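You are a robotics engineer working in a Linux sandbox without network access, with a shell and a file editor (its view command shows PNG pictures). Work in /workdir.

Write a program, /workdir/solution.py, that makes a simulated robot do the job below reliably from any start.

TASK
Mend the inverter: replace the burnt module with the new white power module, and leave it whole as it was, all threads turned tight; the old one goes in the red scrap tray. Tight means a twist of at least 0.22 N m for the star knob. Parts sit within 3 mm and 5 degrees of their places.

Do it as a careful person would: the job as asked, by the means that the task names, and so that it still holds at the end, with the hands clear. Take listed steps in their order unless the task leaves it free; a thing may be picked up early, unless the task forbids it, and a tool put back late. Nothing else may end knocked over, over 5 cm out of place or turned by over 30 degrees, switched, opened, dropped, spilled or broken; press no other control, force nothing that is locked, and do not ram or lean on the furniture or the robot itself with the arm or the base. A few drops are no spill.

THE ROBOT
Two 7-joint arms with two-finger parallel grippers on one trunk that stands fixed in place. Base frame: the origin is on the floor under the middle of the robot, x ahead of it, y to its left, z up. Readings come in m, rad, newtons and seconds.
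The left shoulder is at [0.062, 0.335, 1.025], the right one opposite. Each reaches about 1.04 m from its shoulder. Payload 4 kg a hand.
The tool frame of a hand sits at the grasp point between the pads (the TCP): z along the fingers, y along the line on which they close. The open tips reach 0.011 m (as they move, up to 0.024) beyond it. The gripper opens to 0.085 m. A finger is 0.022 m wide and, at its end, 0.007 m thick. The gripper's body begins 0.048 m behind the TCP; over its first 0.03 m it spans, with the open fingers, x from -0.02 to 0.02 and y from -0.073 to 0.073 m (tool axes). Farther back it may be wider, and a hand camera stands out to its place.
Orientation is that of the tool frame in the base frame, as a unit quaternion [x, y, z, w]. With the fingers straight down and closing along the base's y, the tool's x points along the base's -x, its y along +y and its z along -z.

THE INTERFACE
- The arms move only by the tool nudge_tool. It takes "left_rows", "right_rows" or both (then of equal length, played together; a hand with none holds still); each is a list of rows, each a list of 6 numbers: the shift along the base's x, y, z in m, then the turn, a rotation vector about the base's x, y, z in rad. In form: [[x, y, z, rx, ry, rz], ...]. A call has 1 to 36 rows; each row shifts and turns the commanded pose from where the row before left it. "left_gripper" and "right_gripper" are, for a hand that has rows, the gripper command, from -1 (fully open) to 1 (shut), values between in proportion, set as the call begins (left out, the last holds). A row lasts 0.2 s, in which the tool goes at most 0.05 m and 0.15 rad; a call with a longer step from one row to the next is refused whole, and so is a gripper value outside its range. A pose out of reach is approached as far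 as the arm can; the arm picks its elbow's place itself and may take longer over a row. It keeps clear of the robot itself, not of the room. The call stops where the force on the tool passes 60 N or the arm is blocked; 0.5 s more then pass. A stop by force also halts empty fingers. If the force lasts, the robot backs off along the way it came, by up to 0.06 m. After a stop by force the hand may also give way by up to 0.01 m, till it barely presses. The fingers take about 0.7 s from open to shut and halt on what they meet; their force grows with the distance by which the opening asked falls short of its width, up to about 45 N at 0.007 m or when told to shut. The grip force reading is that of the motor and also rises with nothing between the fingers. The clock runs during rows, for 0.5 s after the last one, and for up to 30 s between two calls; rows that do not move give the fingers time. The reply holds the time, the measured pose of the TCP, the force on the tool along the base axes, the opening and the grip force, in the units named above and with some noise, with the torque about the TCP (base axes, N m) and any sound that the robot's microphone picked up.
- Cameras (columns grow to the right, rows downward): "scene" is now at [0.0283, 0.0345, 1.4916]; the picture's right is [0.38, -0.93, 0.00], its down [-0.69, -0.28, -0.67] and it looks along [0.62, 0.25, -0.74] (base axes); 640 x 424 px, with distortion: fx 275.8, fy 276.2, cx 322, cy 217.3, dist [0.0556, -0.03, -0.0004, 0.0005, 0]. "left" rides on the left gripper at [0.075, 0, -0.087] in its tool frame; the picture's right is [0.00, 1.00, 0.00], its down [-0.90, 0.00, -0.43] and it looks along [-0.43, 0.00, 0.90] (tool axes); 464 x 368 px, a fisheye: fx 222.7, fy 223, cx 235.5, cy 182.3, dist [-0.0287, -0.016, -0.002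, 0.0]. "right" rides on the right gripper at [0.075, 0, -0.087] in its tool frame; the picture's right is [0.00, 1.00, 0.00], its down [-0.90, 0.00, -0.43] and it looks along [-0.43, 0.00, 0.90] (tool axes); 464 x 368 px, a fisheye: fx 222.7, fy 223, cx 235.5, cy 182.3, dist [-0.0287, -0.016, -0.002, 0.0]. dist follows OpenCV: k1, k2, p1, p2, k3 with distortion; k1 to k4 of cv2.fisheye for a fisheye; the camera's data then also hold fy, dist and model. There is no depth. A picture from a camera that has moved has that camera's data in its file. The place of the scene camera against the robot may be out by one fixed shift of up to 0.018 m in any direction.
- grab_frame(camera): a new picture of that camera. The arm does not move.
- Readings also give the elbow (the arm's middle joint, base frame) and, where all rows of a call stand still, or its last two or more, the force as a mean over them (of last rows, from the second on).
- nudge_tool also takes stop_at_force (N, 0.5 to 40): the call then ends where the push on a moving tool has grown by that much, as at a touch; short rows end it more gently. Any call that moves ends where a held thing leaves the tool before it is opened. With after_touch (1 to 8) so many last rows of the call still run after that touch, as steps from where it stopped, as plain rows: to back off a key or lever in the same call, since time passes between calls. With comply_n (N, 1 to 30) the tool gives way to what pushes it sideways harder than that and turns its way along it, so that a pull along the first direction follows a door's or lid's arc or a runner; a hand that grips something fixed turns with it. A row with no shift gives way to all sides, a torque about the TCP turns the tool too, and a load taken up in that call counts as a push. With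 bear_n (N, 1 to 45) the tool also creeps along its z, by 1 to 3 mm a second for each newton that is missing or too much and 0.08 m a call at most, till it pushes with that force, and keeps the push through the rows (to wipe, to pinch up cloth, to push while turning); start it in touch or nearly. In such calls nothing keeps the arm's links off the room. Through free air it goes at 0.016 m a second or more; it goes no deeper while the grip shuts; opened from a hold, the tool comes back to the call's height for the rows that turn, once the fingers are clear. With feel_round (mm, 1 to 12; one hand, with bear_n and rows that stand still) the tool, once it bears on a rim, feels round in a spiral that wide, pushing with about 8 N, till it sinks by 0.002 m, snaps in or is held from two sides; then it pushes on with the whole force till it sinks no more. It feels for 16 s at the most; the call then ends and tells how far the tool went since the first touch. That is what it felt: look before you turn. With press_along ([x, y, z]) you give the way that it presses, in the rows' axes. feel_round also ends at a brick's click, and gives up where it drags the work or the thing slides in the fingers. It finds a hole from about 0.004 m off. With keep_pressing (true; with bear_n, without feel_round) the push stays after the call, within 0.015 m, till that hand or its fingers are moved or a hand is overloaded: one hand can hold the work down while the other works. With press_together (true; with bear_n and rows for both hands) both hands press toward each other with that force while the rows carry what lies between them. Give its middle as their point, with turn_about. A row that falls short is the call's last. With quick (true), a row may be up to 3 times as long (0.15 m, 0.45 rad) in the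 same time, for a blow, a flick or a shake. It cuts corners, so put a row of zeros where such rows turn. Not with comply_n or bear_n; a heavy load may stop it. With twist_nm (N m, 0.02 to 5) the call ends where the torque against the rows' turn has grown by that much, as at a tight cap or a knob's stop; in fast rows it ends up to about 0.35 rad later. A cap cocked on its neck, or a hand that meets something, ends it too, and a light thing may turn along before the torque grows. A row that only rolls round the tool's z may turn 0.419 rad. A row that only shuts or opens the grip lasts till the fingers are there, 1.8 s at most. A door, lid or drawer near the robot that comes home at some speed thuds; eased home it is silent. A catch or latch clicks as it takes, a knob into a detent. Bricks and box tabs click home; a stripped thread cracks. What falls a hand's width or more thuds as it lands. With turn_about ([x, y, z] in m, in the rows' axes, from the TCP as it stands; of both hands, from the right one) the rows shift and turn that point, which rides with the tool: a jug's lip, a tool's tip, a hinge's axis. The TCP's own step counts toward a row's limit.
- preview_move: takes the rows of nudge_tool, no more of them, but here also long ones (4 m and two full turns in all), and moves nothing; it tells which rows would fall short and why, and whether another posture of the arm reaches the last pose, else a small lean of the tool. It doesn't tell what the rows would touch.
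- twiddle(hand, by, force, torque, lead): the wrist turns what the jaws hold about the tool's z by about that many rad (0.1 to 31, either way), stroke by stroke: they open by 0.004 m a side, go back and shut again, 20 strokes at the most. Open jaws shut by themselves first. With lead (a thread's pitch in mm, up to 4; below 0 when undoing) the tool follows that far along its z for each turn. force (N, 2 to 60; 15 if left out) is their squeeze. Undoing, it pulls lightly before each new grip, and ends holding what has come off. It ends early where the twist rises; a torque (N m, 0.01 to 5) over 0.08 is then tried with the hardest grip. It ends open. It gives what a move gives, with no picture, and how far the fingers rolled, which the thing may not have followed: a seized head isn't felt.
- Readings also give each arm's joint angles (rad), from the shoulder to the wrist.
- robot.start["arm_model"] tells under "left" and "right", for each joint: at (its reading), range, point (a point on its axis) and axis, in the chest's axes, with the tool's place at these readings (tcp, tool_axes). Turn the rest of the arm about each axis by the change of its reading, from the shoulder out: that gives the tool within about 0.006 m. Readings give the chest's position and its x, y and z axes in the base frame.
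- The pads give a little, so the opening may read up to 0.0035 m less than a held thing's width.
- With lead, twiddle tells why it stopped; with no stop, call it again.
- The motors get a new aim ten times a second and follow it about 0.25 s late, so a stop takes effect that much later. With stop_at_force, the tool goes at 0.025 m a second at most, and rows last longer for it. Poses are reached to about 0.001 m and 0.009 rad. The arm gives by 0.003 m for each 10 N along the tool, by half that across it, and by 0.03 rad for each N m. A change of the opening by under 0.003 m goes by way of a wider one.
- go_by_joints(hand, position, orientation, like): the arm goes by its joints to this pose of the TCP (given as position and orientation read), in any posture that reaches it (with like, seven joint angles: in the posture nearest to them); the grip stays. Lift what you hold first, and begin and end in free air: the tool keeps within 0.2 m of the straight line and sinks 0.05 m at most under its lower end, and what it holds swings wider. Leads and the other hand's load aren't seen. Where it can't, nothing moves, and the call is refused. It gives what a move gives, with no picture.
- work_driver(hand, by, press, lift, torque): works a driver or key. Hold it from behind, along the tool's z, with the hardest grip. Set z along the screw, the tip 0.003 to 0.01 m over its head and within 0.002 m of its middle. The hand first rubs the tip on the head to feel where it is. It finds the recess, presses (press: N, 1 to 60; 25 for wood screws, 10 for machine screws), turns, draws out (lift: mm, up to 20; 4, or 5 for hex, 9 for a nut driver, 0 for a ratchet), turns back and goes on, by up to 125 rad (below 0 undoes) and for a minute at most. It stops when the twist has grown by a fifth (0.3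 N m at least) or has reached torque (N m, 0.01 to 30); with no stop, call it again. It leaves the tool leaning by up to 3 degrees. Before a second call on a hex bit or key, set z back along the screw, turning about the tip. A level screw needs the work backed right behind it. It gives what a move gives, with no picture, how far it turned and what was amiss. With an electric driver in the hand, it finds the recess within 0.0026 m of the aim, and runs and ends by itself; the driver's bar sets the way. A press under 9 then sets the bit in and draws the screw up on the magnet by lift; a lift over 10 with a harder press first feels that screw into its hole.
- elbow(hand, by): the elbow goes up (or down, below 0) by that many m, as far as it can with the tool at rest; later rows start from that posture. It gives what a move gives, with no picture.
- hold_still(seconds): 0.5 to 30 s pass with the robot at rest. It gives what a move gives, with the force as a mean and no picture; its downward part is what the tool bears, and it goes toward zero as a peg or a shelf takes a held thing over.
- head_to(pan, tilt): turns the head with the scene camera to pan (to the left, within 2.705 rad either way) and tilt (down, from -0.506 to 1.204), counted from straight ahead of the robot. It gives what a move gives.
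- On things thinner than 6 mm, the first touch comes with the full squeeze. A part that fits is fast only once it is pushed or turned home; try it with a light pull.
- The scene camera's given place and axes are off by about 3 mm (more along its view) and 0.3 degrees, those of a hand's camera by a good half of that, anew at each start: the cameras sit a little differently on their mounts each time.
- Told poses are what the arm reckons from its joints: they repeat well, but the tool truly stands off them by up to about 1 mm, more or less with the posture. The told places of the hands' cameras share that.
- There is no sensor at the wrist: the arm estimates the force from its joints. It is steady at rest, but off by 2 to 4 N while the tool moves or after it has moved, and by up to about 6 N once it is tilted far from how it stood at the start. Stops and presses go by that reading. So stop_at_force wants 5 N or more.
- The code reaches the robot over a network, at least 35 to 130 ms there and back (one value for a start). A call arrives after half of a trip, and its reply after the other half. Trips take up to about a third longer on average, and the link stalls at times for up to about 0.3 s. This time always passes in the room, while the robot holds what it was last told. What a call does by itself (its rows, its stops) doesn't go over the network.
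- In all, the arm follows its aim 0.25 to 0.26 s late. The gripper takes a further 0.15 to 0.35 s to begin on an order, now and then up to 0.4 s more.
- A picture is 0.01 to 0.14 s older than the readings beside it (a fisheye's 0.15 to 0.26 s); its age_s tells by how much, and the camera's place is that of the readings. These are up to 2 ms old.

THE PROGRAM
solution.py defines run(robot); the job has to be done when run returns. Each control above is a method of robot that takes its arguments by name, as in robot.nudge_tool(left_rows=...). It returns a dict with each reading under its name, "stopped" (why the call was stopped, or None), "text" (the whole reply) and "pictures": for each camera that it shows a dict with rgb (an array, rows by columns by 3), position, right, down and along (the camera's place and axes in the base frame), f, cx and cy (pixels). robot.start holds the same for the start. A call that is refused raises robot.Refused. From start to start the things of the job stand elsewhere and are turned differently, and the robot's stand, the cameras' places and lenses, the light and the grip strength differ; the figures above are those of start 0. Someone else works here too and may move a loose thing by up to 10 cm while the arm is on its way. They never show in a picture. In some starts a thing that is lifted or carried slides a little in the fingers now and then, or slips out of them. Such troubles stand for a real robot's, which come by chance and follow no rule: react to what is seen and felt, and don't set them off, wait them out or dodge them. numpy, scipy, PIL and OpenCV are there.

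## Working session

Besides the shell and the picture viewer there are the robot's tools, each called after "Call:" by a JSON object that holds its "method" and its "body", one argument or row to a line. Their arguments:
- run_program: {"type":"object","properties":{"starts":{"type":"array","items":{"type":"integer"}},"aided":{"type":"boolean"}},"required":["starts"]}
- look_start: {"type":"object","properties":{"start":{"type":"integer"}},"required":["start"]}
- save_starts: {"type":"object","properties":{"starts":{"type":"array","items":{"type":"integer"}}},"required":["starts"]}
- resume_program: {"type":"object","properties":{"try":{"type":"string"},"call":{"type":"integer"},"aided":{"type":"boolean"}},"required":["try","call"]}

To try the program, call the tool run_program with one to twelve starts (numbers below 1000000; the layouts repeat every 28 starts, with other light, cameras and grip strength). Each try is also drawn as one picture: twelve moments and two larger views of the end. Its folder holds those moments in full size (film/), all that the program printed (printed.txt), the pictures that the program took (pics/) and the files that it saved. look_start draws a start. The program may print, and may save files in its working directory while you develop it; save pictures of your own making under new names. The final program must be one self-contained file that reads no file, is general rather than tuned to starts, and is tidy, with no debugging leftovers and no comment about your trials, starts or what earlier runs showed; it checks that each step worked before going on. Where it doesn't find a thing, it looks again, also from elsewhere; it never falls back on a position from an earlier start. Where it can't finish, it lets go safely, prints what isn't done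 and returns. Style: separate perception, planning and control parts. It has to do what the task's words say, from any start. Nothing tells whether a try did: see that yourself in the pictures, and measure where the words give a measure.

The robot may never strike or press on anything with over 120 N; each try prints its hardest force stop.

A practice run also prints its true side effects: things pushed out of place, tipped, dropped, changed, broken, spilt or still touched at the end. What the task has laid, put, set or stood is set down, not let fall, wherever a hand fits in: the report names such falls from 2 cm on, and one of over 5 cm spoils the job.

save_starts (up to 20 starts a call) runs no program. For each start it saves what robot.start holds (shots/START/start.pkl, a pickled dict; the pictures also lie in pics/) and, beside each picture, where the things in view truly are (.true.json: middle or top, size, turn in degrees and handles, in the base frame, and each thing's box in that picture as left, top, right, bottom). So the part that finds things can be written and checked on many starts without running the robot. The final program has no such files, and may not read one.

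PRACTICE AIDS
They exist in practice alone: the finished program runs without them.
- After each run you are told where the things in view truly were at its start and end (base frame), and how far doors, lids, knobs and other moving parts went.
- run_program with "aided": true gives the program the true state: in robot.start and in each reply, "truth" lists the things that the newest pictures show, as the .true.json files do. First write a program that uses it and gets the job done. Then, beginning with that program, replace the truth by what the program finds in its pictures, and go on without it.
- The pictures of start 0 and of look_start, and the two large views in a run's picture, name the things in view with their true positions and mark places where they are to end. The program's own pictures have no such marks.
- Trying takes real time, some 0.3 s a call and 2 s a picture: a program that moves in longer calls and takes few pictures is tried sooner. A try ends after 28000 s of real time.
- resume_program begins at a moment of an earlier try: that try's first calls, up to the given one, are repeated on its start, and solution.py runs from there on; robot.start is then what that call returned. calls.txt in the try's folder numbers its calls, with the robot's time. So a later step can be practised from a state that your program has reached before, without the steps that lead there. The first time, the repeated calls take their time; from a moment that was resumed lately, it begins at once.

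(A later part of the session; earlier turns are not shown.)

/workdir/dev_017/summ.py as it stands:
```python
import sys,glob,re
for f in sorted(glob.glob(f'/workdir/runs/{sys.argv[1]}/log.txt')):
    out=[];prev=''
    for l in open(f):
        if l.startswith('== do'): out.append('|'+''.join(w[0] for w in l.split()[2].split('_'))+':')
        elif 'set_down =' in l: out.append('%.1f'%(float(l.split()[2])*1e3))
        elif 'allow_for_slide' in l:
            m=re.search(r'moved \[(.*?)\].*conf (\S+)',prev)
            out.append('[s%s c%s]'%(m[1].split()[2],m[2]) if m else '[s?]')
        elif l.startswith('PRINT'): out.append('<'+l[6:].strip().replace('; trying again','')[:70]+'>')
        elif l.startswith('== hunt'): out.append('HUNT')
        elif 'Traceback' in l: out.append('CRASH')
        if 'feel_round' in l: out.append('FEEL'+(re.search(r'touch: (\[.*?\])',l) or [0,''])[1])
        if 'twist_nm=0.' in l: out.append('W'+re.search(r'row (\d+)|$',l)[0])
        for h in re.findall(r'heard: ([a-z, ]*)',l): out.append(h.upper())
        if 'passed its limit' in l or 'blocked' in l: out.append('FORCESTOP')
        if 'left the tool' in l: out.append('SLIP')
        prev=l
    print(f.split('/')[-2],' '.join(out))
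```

Call:
{"method": "run_program", "body": {
  "starts": [40,41,42,43,44,45,46,47],
  "aided": true
}}

```text
start 40: the program ran to its end; ended at 1291 s after 359 calls; force stops 0; side effects: none; picture: runs/024_start40/film.png
truly, at the start (base frame, m): white power module middle [0.665, 0.371, 0.795], turned -90.0 degrees; white power module middle [0.603, 0.136, 0.752], turned 59.0 degrees; blue clamp bar middle [0.665, 0.335, 0.81], turned -90.0 degrees; orange finger guard middle [0.665, 0.335, 0.816], turned -90.0 degrees; burnt module middle [0.665, 0.299, 0.795], turned -90.0 degrees; red scrap tray top [0.72, 0.157, 0.744], turned -90.0 degrees; finned heat sink middle [0.665, 0.335, 0.783], turned -90.0 degrees; grey caddy middle [0.651, -0.025, 0.753], turned -90.0 degrees
truly, at the end (base frame, m): white power module middle [0.63, 0.314, 0.795], turned 25.0 degrees; white power module middle [0.696, 0.343, 0.795], turned 25.0 degrees; blue clamp bar middle [0.664, 0.328, 0.81], turned 23.0 degrees; orange finger guard middle [0.663, 0.329, 0.816], turned -155.0 degrees; burnt module middle [0.722, 0.156, 0.756], turned -179.0 degrees; red scrap tray top [0.72, 0.157, 0.744], turned -90.0 degrees; finned heat sink middle [0.663, 0.329, 0.783], turned 25.0 degrees; red scrap tray middle [0.72, 0.157, 0.751], turned -90.0 degrees; grey caddy middle [0.651, -0.025, 0.753], turned -90.0 degrees
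drops {'take_off_guard': 0, 'fit_new_module': 2}
take off guard: it slipped out of the fingers; trying again
fit new module: it slipped out of the fingers; trying again
fit new module: the arm did not get to its goal; trying again
fit knob: it did not find the thread; trying again
The inverter is mended, and the burnt module lies in the scrap tray.

start 41: the program ran to its end; ended at 1237 s after 360 calls; force stops 0; side effects: none; picture: runs/024_start41/film.png
truly, at the start (base frame, m): white power module middle [0.665, 0.321, 0.795], turned -90.0 degrees; white power module middle [0.575, 0.136, 0.752], turned 88.0 degrees; blue clamp bar middle [0.665, 0.285, 0.81], turned -90.0 degrees; orange finger guard middle [0.665, 0.285, 0.816], turned -90.0 degrees; burnt module middle [0.665, 0.249, 0.795], turned -90.0 degrees; red scrap tray top [0.72, 0.107, 0.744], turned -90.0 degrees; finned heat sink middle [0.665, 0.285, 0.783], turned -90.0 degrees
truly, at the end (base frame, m): white power module middle [0.644, 0.288, 0.795], turned -28.0 degrees; white power module middle [0.707, 0.254, 0.795], turned 152.0 degrees; blue clamp bar middle [0.675, 0.271, 0.81], turned -28.0 degrees; star knob middle [0.675, 0.271, 0.826], turned -128.0 degrees; orange finger guard middle [0.675, 0.271, 0.816], turned -28.0 degrees; burnt module middle [0.721, 0.106, 0.756], turned 180.0 degrees; red scrap tray top [0.72, 0.107, 0.744], turned -90.0 degrees; finned heat sink middle [0.675, 0.271, 0.783], turned -28.0 degrees; red scrap tray middle [0.72, 0.107, 0.751], turned -90.0 degrees; leaflet middle [0.902, 0.277, 0.873], turned -90.0 degrees; grey caddy middle [0.651, -0.075, 0.753], turned -90.0 degrees; yellow cloth middle [0.868, -0.053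, 0.761], its own corners [[0.853, -0.034, 0.741], [0.877, -0.151, 0.742], [0.818, -0.025, 0.768], [0.836, 0.039, 0.741]], 20% lying open
drops {'take_off_knob': 0, 'fit_new_module': 0}
take off knob: it slipped out of the fingers; trying again
take off knob: the fingers did not close on it; trying again
fit new module: it slipped out of the fingers; trying again
The inverter is mended, and the burnt module lies in the scrap tray.

start 42: the program ran to its end; ended at 1284 s after 388 calls; force stops 0; side effects: none; picture: runs/024_start42/film.png
truly, at the start (base frame, m): white power module middle [0.665, 0.321, 0.795], turned -90.0 degrees; white power module middle [0.527, 0.267, 0.752], turned -26.0 degrees; blue clamp bar middle [0.665, 0.285, 0.81], turned -90.0 degrees; orange finger guard middle [0.665, 0.285, 0.816], turned -90.0 degrees; burnt module middle [0.665, 0.249, 0.795], turned -90.0 degrees; red scrap tray top [0.668, 0.094, 0.744], turned -179.0 degrees; grey caddy middle [0.651, -0.075, 0.753], turned -90.0 degrees; red scrap tray middle [0.668, 0.094, 0.751], turned -179.0 degrees
truly, at the end (base frame, m): white power module middle [0.665, 0.321, 0.795], turned -90.0 degrees; white power module middle [0.665, 0.249, 0.795], turned 90.0 degrees; blue clamp bar middle [0.665, 0.285, 0.81], turned -90.0 degrees; orange finger guard middle [0.664, 0.285, 0.816], turned 90.0 degrees; burnt module middle [0.669, 0.092, 0.756], turned -89.0 degrees; red scrap tray top [0.668, 0.094, 0.744], turned -179.0 degrees; finned heat sink middle [0.664, 0.285, 0.783], turned -90.0 degrees; red scrap tray middle [0.668, 0.094, 0.751], turned -179.0 degrees; leaflet middle [0.876, 0.38, 0.873], turned -80.0 degrees; grey caddy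 middle [0.651, -0.075, 0.753], turned -90.0 degrees
drops {'fit_knob': 2, 'take_off_guard': 1}
take off guard: it slipped out of the fingers; trying again
take off guard: the fingers did not close on it; trying again
fit knob: it slipped out of the fingers; trying again
The inverter is mended, and the burnt module lies in the scrap tray.

start 43: the program ran to its end; ended at 1000 s after 294 calls; force stops 0; side effects: none; picture: runs/024_start43/film.png
truly, at the start (base frame, m): white power module middle [0.665, 0.371, 0.795], turned -90.0 degrees; white power module middle [0.546, 0.185, 0.752], turned -179.0 degrees; blue clamp bar middle [0.665, 0.335, 0.81], turned -90.0 degrees; orange finger guard middle [0.665, 0.335, 0.816], turned -90.0 degrees; burnt module middle [0.665, 0.299, 0.795], turned -90.0 degrees; red scrap tray top [0.72, 0.157, 0.744], turned -90.0 degrees; finned heat sink middle [0.665, 0.335, 0.783], turned -90.0 degrees; grey caddy middle [0.651, -0.025, 0.753], turned -90.0 degrees
truly, at the end (base frame, m): white power module middle [0.664, 0.37, 0.795], turned -90.0 degrees; white power module middle [0.663, 0.297, 0.795], turned -90.0 degrees; blue clamp bar middle [0.663, 0.335, 0.81], turned -90.0 degrees; orange finger guard middle [0.663, 0.334, 0.816], turned -90.0 degrees; burnt module middle [0.721, 0.157, 0.756], turned -180.0 degrees; red scrap tray top [0.72, 0.157, 0.744], turned -90.0 degrees; finned heat sink middle [0.663, 0.334, 0.783], turned -90.0 degrees; red scrap tray middle [0.72, 0.157, 0.751], turned -90.0 degrees; grey caddy middle [0.651, -0.025, 0.753], turned -90.0 degrees; leaflet middle [0.928, 0.394, 0.873], turned -94.0 degrees
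drops {'take_off_bar': 0, 'fit_knob': 0}
take off bar: it slipped out of the fingers; trying again
fit knob: it slipped out of the fingers; trying again
The inverter is mended, and the burnt module lies in the scrap tray.

start 44: the program ran to its end; ended at 303 s after 53 calls; force stops 0; side effects: none; picture: runs/024_start44/film.png
truly, at the start (base frame, m): white power module middle [0.665, 0.371, 0.795], turned -90.0 degrees; white power module middle [0.546, 0.141, 0.752], turned 125.0 degrees; blue clamp bar middle [0.665, 0.335, 0.81], turned -90.0 degrees; orange finger guard middle [0.665, 0.335, 0.816], turned -90.0 degrees; burnt module middle [0.665, 0.299, 0.795], turned -90.0 degrees; red scrap tray top [0.691, 0.172, 0.744], turned -93.0 degrees; finned heat sink middle [0.665, 0.335, 0.783], turned -90.0 degrees; grey caddy middle [0.651, -0.025, 0.753], turned -90.0 degrees
truly, at the end (base frame, m): white power module middle [0.665, 0.371, 0.795], turned -90.0 degrees; white power module middle [0.546, 0.141, 0.752], turned 125.0 degrees; blue clamp bar middle [0.665, 0.335, 0.81], turned -90.0 degrees; star knob middle [0.665, 0.335, 0.832], turned -161.0 degrees; orange finger guard middle [0.666, 0.58, 0.772], turned -90.0 degrees; burnt module middle [0.665, 0.299, 0.795], turned -90.0 degrees; red scrap tray top [0.691, 0.172, 0.744], turned -93.0 degrees; finned heat sink middle [0.665, 0.335, 0.783], turned -90.0 degrees; red scrap tray middle [0.691, 0.172, 0.751], turned -93.0 degrees; leaflet middle [0.923, 0.32, 0.873], turned -95.0 degrees
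drops {'scrap_burnt_module': 3, 'fit_guard': 3}
Stopped: the knob does not come off its thread. Not done: take off knob, take off bar, find burnt module, scrap burnt module, fit new module, fit bar, fit knob, tighten knob, fit guard

start 45: the program ran to its end; ended at 1056 s after 324 calls; force stops 0; side effects: none; picture: runs/024_start45/film.png
truly, at the start (base frame, m): white power module middle [0.665, 0.371, 0.795], turned -90.0 degrees; white power module middle [0.568, 0.414, 0.752], turned 20.0 degrees; blue clamp bar middle [0.665, 0.335, 0.81], turned -90.0 degrees; orange finger guard middle [0.665, 0.335, 0.816], turned -90.0 degrees; burnt module middle [0.665, 0.299, 0.795], turned -90.0 degrees; red scrap tray top [0.72, 0.157, 0.744], turned -90.0 degrees; finned heat sink middle [0.665, 0.335, 0.783], turned -90.0 degrees
truly, at the end (base frame, m): white power module middle [0.665, 0.371, 0.795], turned -90.0 degrees; white power module middle [0.665, 0.299, 0.795], turned 90.0 degrees; blue clamp bar middle [0.664, 0.335, 0.81], turned -90.0 degrees; orange finger guard middle [0.665, 0.335, 0.816], turned -90.0 degrees; burnt module middle [0.721, 0.156, 0.756], turned -179.0 degrees; red scrap tray top [0.72, 0.157, 0.744], turned -90.0 degrees; finned heat sink middle [0.665, 0.335, 0.783], turned -90.0 degrees; red scrap tray middle [0.72, 0.157, 0.751], turned -90.0 degrees; grey caddy middle [0.651, -0.025, 0.753], turned -90.0 degrees; leaflet middle [0.952, 0.323, 0.873], turned -104.0 degrees
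drops {'fit_guard': 3, 'take_off_bar': 1}
take off bar: it slipped out of the fingers; trying again
fit guard: it slipped out of the fingers; trying again
The inverter is mended, and the burnt module lies in the scrap tray.

start 46: the program ran to its end; ended at 983 s after 294 calls; force stops 0; side effects: none; picture: runs/024_start46/film.png
truly, at the start (base frame, m): white power module middle [0.665, 0.371, 0.795], turned -90.0 degrees; white power module middle [0.569, 0.122, 0.752], turned 151.0 degrees; blue clamp bar middle [0.665, 0.335, 0.81], turned -90.0 degrees; orange finger guard middle [0.665, 0.335, 0.816], turned -90.0 degrees; burnt module middle [0.665, 0.299, 0.795], turned -90.0 degrees; red scrap tray top [0.72, 0.157, 0.744], turned -90.0 degrees; grey caddy middle [0.651, -0.025, 0.753], turned -90.0 degrees
truly, at the end (base frame, m): white power module middle [0.665, 0.37, 0.795], turned -91.0 degrees; white power module middle [0.664, 0.298, 0.795], turned -91.0 degrees; blue clamp bar middle [0.663, 0.334, 0.81], turned -91.0 degrees; orange finger guard middle [0.664, 0.334, 0.816], turned -91.0 degrees; burnt module middle [0.723, 0.155, 0.756], turned -180.0 degrees; red scrap tray top [0.72, 0.157, 0.744], turned -90.0 degrees; finned heat sink middle [0.664, 0.334, 0.783], turned -91.0 degrees; red scrap tray middle [0.72, 0.157, 0.751], turned -90.0 degrees; grey caddy middle [0.651, -0.025, 0.753], turned -90.0 degrees; leaflet middle [0.934, 0.361, 0.873], turned -103.0 degrees
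drops {'take_off_bar': 0, 'fit_guard': 1}
take off bar: it slipped out of the fingers; trying again
fit guard: it slipped out of the fingers; trying again
The inverter is mended, and the burnt module lies in the scrap tray.

start 47: the program ran to its end; ended at 907 s after 269 calls; force stops 0; side effects: none; picture: runs/024_start47/film.png
truly, at the start (base frame, m): white power module middle [0.665, 0.471, 0.795], turned -90.0 degrees; white power module middle [0.516, 0.28, 0.752], turned -14.0 degrees; blue clamp bar middle [0.665, 0.435, 0.81], turned -90.0 degrees; orange finger guard middle [0.665, 0.435, 0.816], turned -90.0 degrees; burnt module middle [0.665, 0.399, 0.795], turned -90.0 degrees; red scrap tray top [0.694, 0.266, 0.744], turned -84.0 degrees; grey caddy middle [0.651, 0.075, 0.753], turned -90.0 degrees; finned heat sink middle [0.665, 0.435, 0.783], turned -90.0 degrees
truly, at the end (base frame, m): white power module middle [0.666, 0.471, 0.795], turned -90.0 degrees; white power module middle [0.666, 0.399, 0.795], turned 91.0 degrees; blue clamp bar middle [0.666, 0.436, 0.81], turned -90.0 degrees; orange finger guard middle [0.666, 0.435, 0.816], turned -90.0 degrees; burnt module middle [0.698, 0.265, 0.756], turned -174.0 degrees; red scrap tray top [0.694, 0.266, 0.744], turned -84.0 degrees; finned heat sink middle [0.666, 0.435, 0.783], turned -90.0 degrees; red scrap tray middle [0.694, 0.266, 0.751], turned -84.0 degrees; leaflet middle [0.923, 0.436, 0.873], turned -92.0 degrees; grey caddy middle [0.651, 0.075, 0.753], turned -90.0 degrees
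drops {'take_off_bar': 0, 'fit_knob': 1}
take off bar: it slipped out of the fingers; trying again
fit knob: it slipped out of the fingers; trying again
The inverter is mended, and the burnt module lies in the scrap tray.
```

```bash
cd /workdir && python3 dev/summ.py '024*' | cut -c1-900; echo; sed -n '/do take_off_knob/,$p' runs/024_start44/log.txt | cut -c1-330 | head -32
```

```text
024_start40 |s: |tog: DROP SLIP <take off guard: it slipped out of the fingers> THUD HUNT F(r0 0.94) -0.3 |tok: 0.2 |tob: -0.2 |fbm: |sbm: 0.1 |fnm: DROP SLIP <fit new module: it slipped out of the fingers> HUNT F(r104 0.69) {r104 w50 l60>45 to r0 [591. 160.]} 3.2 <fit new module: the arm did not get to its goal> HUNT F(r0 1.00) 0.1 -0.2 top829.1 -0.5 top828.8 |fb: 0.1 |fk: -2.6 FEEL[-0.0001, 0.0, 0.0] <fit knob: it did not find the thread> -1.1 HUNT F(r180 0.00) F(r0 0.89) -0.2 |tk: W7 W3 |fg: SNAP 0.2 DONE
024_start41 |s: |tog: POP -0.4 |tok: DROP SLIP <take off knob: it slipped out of the fingers> HUNT F(r5 0.79) <take off knob: the fingers did not close on it> HUNT F(r90 0.72) {regrip knob None} {drag knob [-0.0306 -0.0739  0.    ]} 1.6 F(r90 0.76) {r90 w34 l15>21 to r54 [560.  84.]} 0.8 F(r54 0.91) {r54 w34 l32>22 to r0 [560.  74.]} 0.1 F(r0 0.84) -0.0 |tob: 0.0 |fbm: |sbm: -0.0 |fnm: DROP SLIP <fit new module: it slipped out of the fingers> THUD HUNT F(r0 1.00) -0.1 -0.0 top828.6 0.3 top828.9 |fb: -0.0 |fk: -0.2 |tk: W13 W3 |fg: SNAP 4.4 DONE
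024_start42 |s: |tog: POP DROP SLIP <take off guard: it slipped out of the fingers> HUNT F(r151 0.97) {r151 w16 l16>45 to r90 [582. 561.]} 1.2 F(r90 0.98) {r90 w16 l30>60 to r0 [630. 650.]} <take off guard: the fingers did not close on it> HUNT F(r90 0.99) {r90 w16 l30>60 to r0 [630. 655.]} 0.8 F(r0 0.99) 0.2 |tok: 2.1 |tob: -0.0 |fbm: |sbm: 0.2 |fnm: 0.1 0.8 top829.2 0.6 top829.0 |fb: 0.2 |fk: DROP SLIP <fit knob: it slipped out of the fingers> HUNT F(r54 0.27) F(r0 0.00) F(r180 0.00) F(r30 0.44) {r30 w34 l15>15 to r0 [545. 285.]} 4.3 F(r0 0.92) -0.3 |tk: W3 |fg: SNAP 0.2 DONE
024_start43 |s: |tog: POP -0.1 |tok: 4.2 |tob: DROP SLIP <take off bar: it slipped out of the fingers> THUD HUNT F(r0 0.96) 1.0 |fbm: |sbm: -0.0 |fnm: 4.7 0.2 top828.9 -0.1 top828.6 |fb: 21.8 [s-1.2 c0.95] FEEL[-0.0001, -0.0019, -0.022] |fk: DROP SLIP <fit knob: it slipped out of the fingers> THUD HUNT F(r54 0.72) {r54 w34 l32>22 to r0 [680. 586.]} 0.1 F(r0 0.94) -0.1 |tk: W14 W3 |fg: SNAP 0.0 DONE
024_start44 |s: |tog: POP -0.5 |tok: <Stopped: the knob does not come off its thread. Not done: ta>
024_start45 |s: |tog: POP -0.1 |tok: 2.2 |tob: DROP SLIP <take off bar: it slipped out of the fingers> HUNT F(r90 0.98) {r90 w10 l8>36 to r54 [565. 560.]} 1.6 F(r0 0.77) 0.2 |fbm: |sbm: -0.3 |fnm: -0.2 0.7 top828.6 0.8 top828.7 |fb: {r0 w20 l7>8 to r0 [569. 670.]} -0.2 F(r0 0.88) -0.1 |fk: -0.3 |tk: W13 W3 |fg: DROP SLIP <fit guard: it slipped out of the fingers> HUNT F(r0 0.94) SNAP 0.3 DONE
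024_start46 |s: |tog: POP -0.3 |tok: 1.8 |tob: DROP SLIP <take off bar: it slipped out of the fingers> THUD HUNT F(r0 0.94) 0.0 |fbm: |sbm: 0.1 |fnm: -0.2 0.6 top828.1 0.5 top828.0 |fb: 0.2 |fk: -0.0 |tk: W10 W3 |fg: DROP SLIP <fit guard: it slipped out of the fingers> HUNT F(r90 0.90) {r90 w16 l30>60 to r0 [630. 569.]} 1.0 F(r0 0.99) SNAP 0.1 DONE
024_start47 |s: |tog: POP 0.2 |tok: 3.2 |tob: DROP SLIP <take off bar: it slipped out of the fingers> HUNT F(r0 0.96) 1.0 |fbm: |sbm: 0.0 |fnm: 4.6 0.2 top829.1 0.2 top829.1 |fb: 0.2 |fk: DROP SLIP <fit knob: it slipped out of the fingers> HUNT F(r0 0.83) 0.2 |tk: W21 W3 |fg: SNAP 0.2 DONE

== do take_off_knob
== close_on knob
32 t74 nudge_tool left_rows=1x sum [0. 0. 0.] 0.0 left_gripper=-1.0 -> [664.5 581.7 831.7] yaw -89.7 tilt 0.2 w 0.0853 F [1.0, 0.8, 1.0] Tz -0.07 j7 -0.949  
33 t77 nudge_tool left_rows=15x sum [   0.1 -299.6   67.2] 0.0 -> [664.9 281.1 898.7] yaw -89.6 tilt 0.2 w 0.0853 F [0.6, -0.5, 0.3] Tz 0.08 j7 -1.395  
34 PIC white [0.665, 0.371] 0.783 y-90.0 t0; white [0.546, 0.141] 0.74 y125.0 t0; blue [0.665, 0.335] 0.805 y-90.0 t0; star [0.665, 0.335] 0.815 y-90.0 t0; orange [0.666, 0.58] 0.74 y-90.0 t0; burnt [0.665, 0.299] 0.783 y-90.0 t0; finned [0.665, 0.335] 0.74 y-90.0 t0; red [0.691, 0.172] 0.74 y-93.0 t0
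      fit_pose heat sink [664.4 336.5 738.9] yaw 90.4 tilt 0.0 moved [ 0.4 -0.4 -0.  -0.  -0.   0.2] roll 0 vis 1.00 conf 1.00 ref 0.00 
      fit_pose knob [664.4 337.  813.9] yaw 90.4 tilt 0.0 moved [-0.   0.5  0.  -0.  -0.  -0.2] roll 0 vis 1.00 conf 0.76 ref 0.11 
      fit_pose knob [664.4 336.9 813.9] yaw 91.0 tilt 0.0 moved [   0.     0.5    0.    -0.    -0.  -251.7] roll 0 vis 1.00 conf 0.79 ref 0.11 
      fit_pose knob [664.6 335.7 813.9] yaw 141.3 tilt 0.0 moved [  0.1  -0.7   0.    0.   -0.  364.5] roll 0 vis 1.00 conf 0.35 ref 0.05 
      fit_pose knob [664.4 336.8 813.9] yaw 150.0 tilt 0.0 moved [ -0.    0.4   0.   -0.    0.  253.7] roll 0 vis 1.00 conf 0.78 ref 0.09 
35 t79 nudge_tool left_rows=1x sum [0. 0. 0.] 0.0 left_gripper=-0.27 -> [664.1 281.5 898.8] yaw -89.6 tilt 0.2 w 0.0542 F [2.1, -1.3, 0.7] Tz 0.07 j7 -1.393  
36 t80 nudge_tool left_rows=4x sum [-0.2 55.4  0. ] 0.6 -> [663.8 336.8 898.4] yaw -89.2 tilt 0.2 w 0.0542 F [0.8, -0.1, 0.4] Tz 0.03 j7 -1.307  
37 t82 nudge_tool left_rows=6x sum [  0.3   0.1 -20.2] 0.1 stop_at_force=15 -> [664.3 337.1 878.6] yaw -89.2 tilt 0.2 w 0.0542 F [1.6, -0.4, 0.7] Tz -0.05 j7 -1.3  
38 t85 nudge_tool left_rows=9x sum [  0.1  -0.1 -35.1] 0.1 stop_at_force=10 -> [664.8 336.7 843. ] yaw -88.5 tilt 0.2 w 0.0542 F [1.0, -0.2, 0.4] Tz 0.05 j7 -1.293  
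39 t87 nudge_tool left_rows=1x sum [0. 0. 0.] 0.0 left_gripper=1 -> [664.3 336.7 843.5] yaw -88.5 tilt 0.1 w 0.0319 F [-1.0, -0.5, 1.5] Tz 0.03 j7 -1.295  
40 t93 nudge_tool left_rows=30x sum [0. 0. 0.] 28.6 bear_n=15 twist_nm=1.0 -> [664.3 336.8 844. ] yaw -60.3 tilt 0.2 w 0.0319 F [-4.0, -1.3, 13.8] Tz -0.14 j7 -1.733  
41 t166 twiddle hand=left by=-31 lead=-1.25 force=15 -> [664.1 335.9 852.4] yaw 9.3 tilt 0.9 w 0.048 F [1.9, -1.4, 0.5] Tz 0.01 j7 -2.901  ['fingers rolled: -13.788', 'strokes: 5']
42 t238 twiddle hand=left by=-31 lead=-1.25 force=15 -> [664.5 336.3 859.9] yaw -0.8 tilt 0.8 w 0.0477 F [1.0, -0.1, 1.1] Tz -0.07 j7 -2.758  ['fingers rolled: -12.392', 'strokes: 5']
43 t282 twiddle hand=left by=-31 lead=-1.25 force=15 -> [665.  335.4 866.1] yaw -145.6 tilt 1.0 w 0.0 F [2.0, -1.7, 0.7] Tz 0.01 j7 -0.522 the grip shut on nothing ['fingers rolled: -3.351', 'strokes: 3', 'stopped: the grip shut on nothing']
44 t284 twiddle hand=left by=-31 lead=-1.25 force=15 -> [665.  335.3 866.1] yaw -145.6 tilt 1.0 w 0.0 F [2.1, -1.7, 0.5] Tz 0.01 j7 -0.522 the jaws are shut, and hold nothing ['fingers rolled: 0.0', 'strokes: 0', 'stopped: the jaws are shut, and hold nothing']
45 t287 twiddle hand=left by=-31 lead=-1.25 force=15 -> [665.  335.3 866.1] yaw -145.6 tilt 1.0 w 0.0 F [2.3, -1.4, 0.3] Tz -0.03 j7 -0.522 the jaws are shut, and hold nothing ['fingers rolled: 0.0', 'strokes: 0', 'stopped: the jaws are shut, and hold nothing']
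46 t289 twiddle hand=left by=-31 lead=-1.25 force=15 -> [665.  335.3 866.1] yaw -145.6 tilt 1.0 w 0.0 F [2.3, -2.0, 0.5] Tz -0.05 j7 -0.522 the jaws are shut, and hold nothing ['fingers rolled: 0.0', 'strokes: 0', 'stopped: the jaws are shut, and hold nothing']
47 t291 twiddle hand=left by=-31 lead=-1.25 force=15 -> [665.  335.3 866.1] yaw -145.6 tilt 1.0 w 0.0 F [2.0, -1.3, 0.4] Tz -0.05 j7 -0.522 the jaws are shut, and hold nothing ['fingers rolled: 0.0', 'strokes: 0', 'stopped: the jaws are shut, and hold nothing']
48 t293 twiddle hand=left by=-31 lead=-1.25 force=15 -> [665.  335.3 866.1] yaw -145.6 tilt 1.0 w 0.0 F [2.2, -2.0, 0.2] Tz -0.08 j7 -0.522 the jaws are shut, and hold nothing ['fingers rolled: 0.0', 'strokes: 0', 'stopped: the jaws are shut, and hold nothing']
49 t295 twiddle hand=left by=-31 lead=-1.25 force=15 -> [665.  335.3 866.1] yaw -145.6 tilt 1.0 w 0.0 F [1.8, -1.9, 0.2] Tz -0.06 j7 -0.522 the jaws are shut, and hold nothing ['fingers rolled: 0.0', 'strokes: 0', 'stopped: the jaws are shut, and hold nothing']
50 t297 twiddle hand=left by=-31 lead=-1.25 force=15 -> [665.  335.3 866.1] yaw -145.6 tilt 1.0 w 0.0 F [2.0, -1.9, 0.2] Tz -0.09 j7 -0.522 the jaws are shut, and hold nothing ['fingers rolled: 0.0', 'strokes: 0', 'stopped: the jaws are shut, and hold nothing']
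PRINT Stopped: the knob does not come off its thread. Not done: take off knob, take off bar, find burnt module, scrap burnt module, fit new module, fit bar, fit knob, tighten knob, fit guard
== withdraw
51 t298 nudge_tool left_rows=1x sum [0. 0. 0.] 0.0 left_gripper=0.67 -> [665.1 335.3 866.4] yaw -145.6 tilt 1.0 w 0.0139 F [2.0, -1.6, 1.1] Tz -0.11 j7 -0.522  
52 t300 nudge_tool left_rows=7x sum [ 0.  0. 30.] 0.0 -> [665.4 335.4 896.4] yaw -145.6 tilt 1.0 w 0.0139 F [-0.7, 0.3, -0.4] Tz -0.17 j7 -0.525  
53 t303 nudge_tool left_rows=10x sum [-100.     0.    92.8] 0.0 -> [564.7 335.3 988.9] yaw -145.6 tilt 0.9 w 0.0139 F [1.5, 0.0, 0.9] Tz -0.08 j7 -0.529  
```

```bash
cd /workdir && for s in 40 41; do echo "## $s"; grep -n "twiddle\|twist_nm\|heat sink \[\|== do\|feel_round" runs/024_start$s/log.txt | sed -n '/fit_knob/,$p' | cut -c1-300; done
```

```text
## 40
336:== do fit_knob
354:      fit_pose heat sink [664.4 334.1 740.1] yaw 90.0 tilt 0.0 moved [-0.1 -0.3 -0.   0.  -0.   0.4] roll 0 vis 1.00 conf 1.00 ref 0.00 
361:258 t791 nudge_tool left_rows=3x sum [0. 0. 0.] 0.0 bear_n=8 feel_round=4 -> [664.4 333.3 849.3] yaw 90.8 tilt 0.4 w 0.0319 F [7.9, 9.5, 7.4] Tz 0.06 j7 -0.953  ['the left tool went since the first touch: [-0.0001, 0.0, 0.0]']
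362:259 t853 twiddle hand=left by=-31 lead=-1.25 force=15 -> [659.5 329.6 850.9] yaw -47.0 tilt 1.1 w 0.0475 F [-1.4, -0.6, -0.7] Tz 0.02 j7 1.208 it turns too hard, or the strokes slip, at about 0.86 N m ['fingers rolled: -1.972', 'strokes: 7', 'stopped: it turns too hard, or the strokes slip, at a
363:260 t873 twiddle hand=left by=-31 lead=-1.25 force=15 -> [667.6 329.1 857.2] yaw -162.3 tilt 1.3 w 0.0341 F [-0.4, 0.1, -0.7] Tz -0.1 j7 -2.848 it has come off its thread and is still held ['fingers rolled: -4.206', 'strokes: 3', 'stopped: it has come off its thread and is still held']
419:      fit_pose heat sink [661.7 329.5 740.1] yaw 80.4 tilt 0.0 moved [  -2.7   -4.6   -0.    -0.     0.  -166.8] roll 0 vis 0.95 conf 0.06 ref 0.54 
420:      search heat sink [662.9 327.5 740.1] yaw -155.2 tilt 0.0 moved [  -1.4   -6.6    0.     0.     0.  2003.9] roll 0 vis 1.00 conf 1.00 ref 0.00 
427:308 t1058 twiddle hand=left by=12 lead=1.25 force=15 torque=0.25 -> [662.6 328.2 851.6] yaw -62.9 tilt 0.7 w 0.048 F [1.3, 0.3, 0.3] Tz -0.02 j7 1.422  ['fingers rolled: 12.008', 'strokes: 5']
428:309 t1119 twiddle hand=left by=12 lead=1.25 force=15 torque=0.25 -> [662.8 328.  851.1] yaw -30.3 tilt 0.9 w 0.048 F [0.5, -0.6, 0.2] Tz -0.01 j7 0.93  ['fingers rolled: 12.008', 'strokes: 6']
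429:310 t1182 twiddle hand=left by=12 lead=1.25 force=15 torque=0.25 -> [662.9 327.9 851.3] yaw 1.5 tilt 0.8 w 0.048 F [0.5, -1.0, -0.5] Tz -0.08 j7 0.424  ['fingers rolled: 12.008', 'strokes: 6']
430:311 t1199 twiddle hand=left by=12 lead=1.25 force=15 torque=0.25 -> [662.6 328.4 850.5] yaw -67.8 tilt 1.0 w 0.048 F [0.4, 0.5, 0.6] Tz -0.04 j7 1.52 the twist at the wrist rose to the torque asked for ['fingers rolled: 2.007', 'strokes: 3', 'stopped: the twist at the wrist rose to the torque as
433:== do tighten_knob
438:      fit_pose heat sink [663.4 327.4 740.1] yaw 24.6 tilt 0.0 moved [ 0.5 -0.2 -0.   0.   0.  -2.9] roll 0 vis 1.00 conf 1.00 ref 0.00 
448:322 t1224 nudge_tool left_rows=30x sum [0. 0. 0.] -34.4 bear_n=15 twist_nm=0.48 -> [662.8 327.9 844.5] yaw 45.2 tilt 0.3 w 0.0319 F [2.1, 0.0, 0.1] Tz -0.19 j7 -0.253 stopped in row 7: the torque grew by the amount asked; the commanded pose is now the measured one 
449:323 t1226 nudge_tool left_rows=30x sum [0. 0. 0.] -34.4 bear_n=15 twist_nm=0.48 -> [662.9 327.9 844.4] yaw 44.4 tilt 0.3 w 0.0319 F [0.4, 0.3, -0.5] Tz -0.34 j7 -0.241 stopped in row 3: the torque grew by the amount asked; the commanded pose is now the measured one 
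456:      fit_pose heat sink [663.  327.9 740.1] yaw 24.6 tilt 0.0 moved [-0.4  0.5 -0.  -0.  -0.  -0.5] roll 0 vis 1.00 conf 1.00 ref 0.00 
458:== do fit_guard
476:      fit_pose heat sink [662.7 328.  740.1] yaw 24.9 tilt 0.0 moved [-0.3  0.1  0.  -0.   0.   4.7] roll 0 vis 0.47 conf 1.00 ref 0.00 
490:      fit_pose heat sink [662.7 328.4 740.1] yaw 24.6 tilt 0.0 moved [ 0.   0.3 -0.  -0.   0.  -5.2] roll 0 vis 0.74 conf 1.00 ref 0.00 
## 41
407:== do fit_knob
425:      fit_pose heat sink [675.5 269.7 739.4] yaw 151.7 tilt 0.0 moved [-0.4  0.3  0.  -0.  -0.  -0.4] roll 0 vis 1.00 conf 1.00 ref 0.00 
432:309 t1015 twiddle hand=left by=12 lead=1.25 force=15 torque=0.25 -> [675.6 271.5 850.3] yaw 123.9 tilt 0.7 w 0.0477 F [-0.3, -0.9, 0.4] Tz 0.11 j7 0.791  ['fingers rolled: 12.008', 'strokes: 5']
433:310 t1078 twiddle hand=left by=12 lead=1.25 force=15 torque=0.25 -> [675.5 270.7 849.3] yaw 157.2 tilt 0.7 w 0.0481 F [0.7, 0.0, 1.1] Tz -0.11 j7 0.293  ['fingers rolled: 12.008', 'strokes: 6']
434:311 t1129 twiddle hand=left by=12 lead=1.25 force=15 torque=0.25 -> [675.8 270.2 847.7] yaw 9.1 tilt 0.7 w 0.0481 F [0.8, 0.0, 1.2] Tz -0.09 j7 2.585  ['fingers rolled: 12.008', 'strokes: 5']
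435:312 t1155 twiddle hand=left by=12 lead=1.25 force=15 torque=0.25 -> [674.9 271.3 847.4] yaw 125.3 tilt 0.8 w 0.0481 F [1.4, -1.1, 0.9] Tz -0.12 j7 0.771 the twist at the wrist rose to the torque asked for ['fingers rolled: 1.728', 'strokes: 3', 'stopped: the twist at the wrist rose to the torque
438:== do tighten_knob
443:      fit_pose heat sink [674.9 270.2 739.4] yaw 151.8 tilt 0.0 moved [-0.6  0.5 -0.  -0.  -0.   1.3] roll 0 vis 1.00 conf 1.00 ref 0.00 
453:323 t1183 nudge_tool left_rows=30x sum [0. 0. 0.] -34.4 bear_n=15 twist_nm=0.48 -> [675.2 270.1 843.5] yaw -127.9 tilt 0.3 w 0.0318 F [3.2, -0.8, 0.9] Tz -0.12 j7 -0.904 stopped in row 13: the torque grew by the amount asked; the commanded pose is now the measured one 
454:324 t1184 nudge_tool left_rows=30x sum [0. 0. 0.] -34.4 bear_n=15 twist_nm=0.48 -> [675.2 270.1 843.5] yaw -128.6 tilt 0.3 w 0.0318 F [2.0, 0.2, 1.4] Tz -0.13 j7 -0.895 stopped in row 3: the torque grew by the amount asked; the commanded pose is now the measured one 
461:      fit_pose heat sink [674.9 270.3 739.4] yaw 151.5 tilt 0.0 moved [ 0.   0.1  0.  -0.  -0.  -4.6] roll 0 vis 1.00 conf 1.00 ref 0.00 
463:== do fit_guard
481:      fit_pose heat sink [675.  270.8 739.4] yaw 151.8 tilt 0.0 moved [ 0.1  0.5  0.   0.  -0.   4.8] roll 0 vis 0.48 conf 0.85 ref 0.00 
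495:      fit_pose heat sink [675.2 269.9 739.4] yaw 151.6 tilt 0.0 moved [ 0.2 -0.9 -0.  -0.  -0.  -2.6] roll 0 vis 0.74 conf 0.99 ref 0.01 
```

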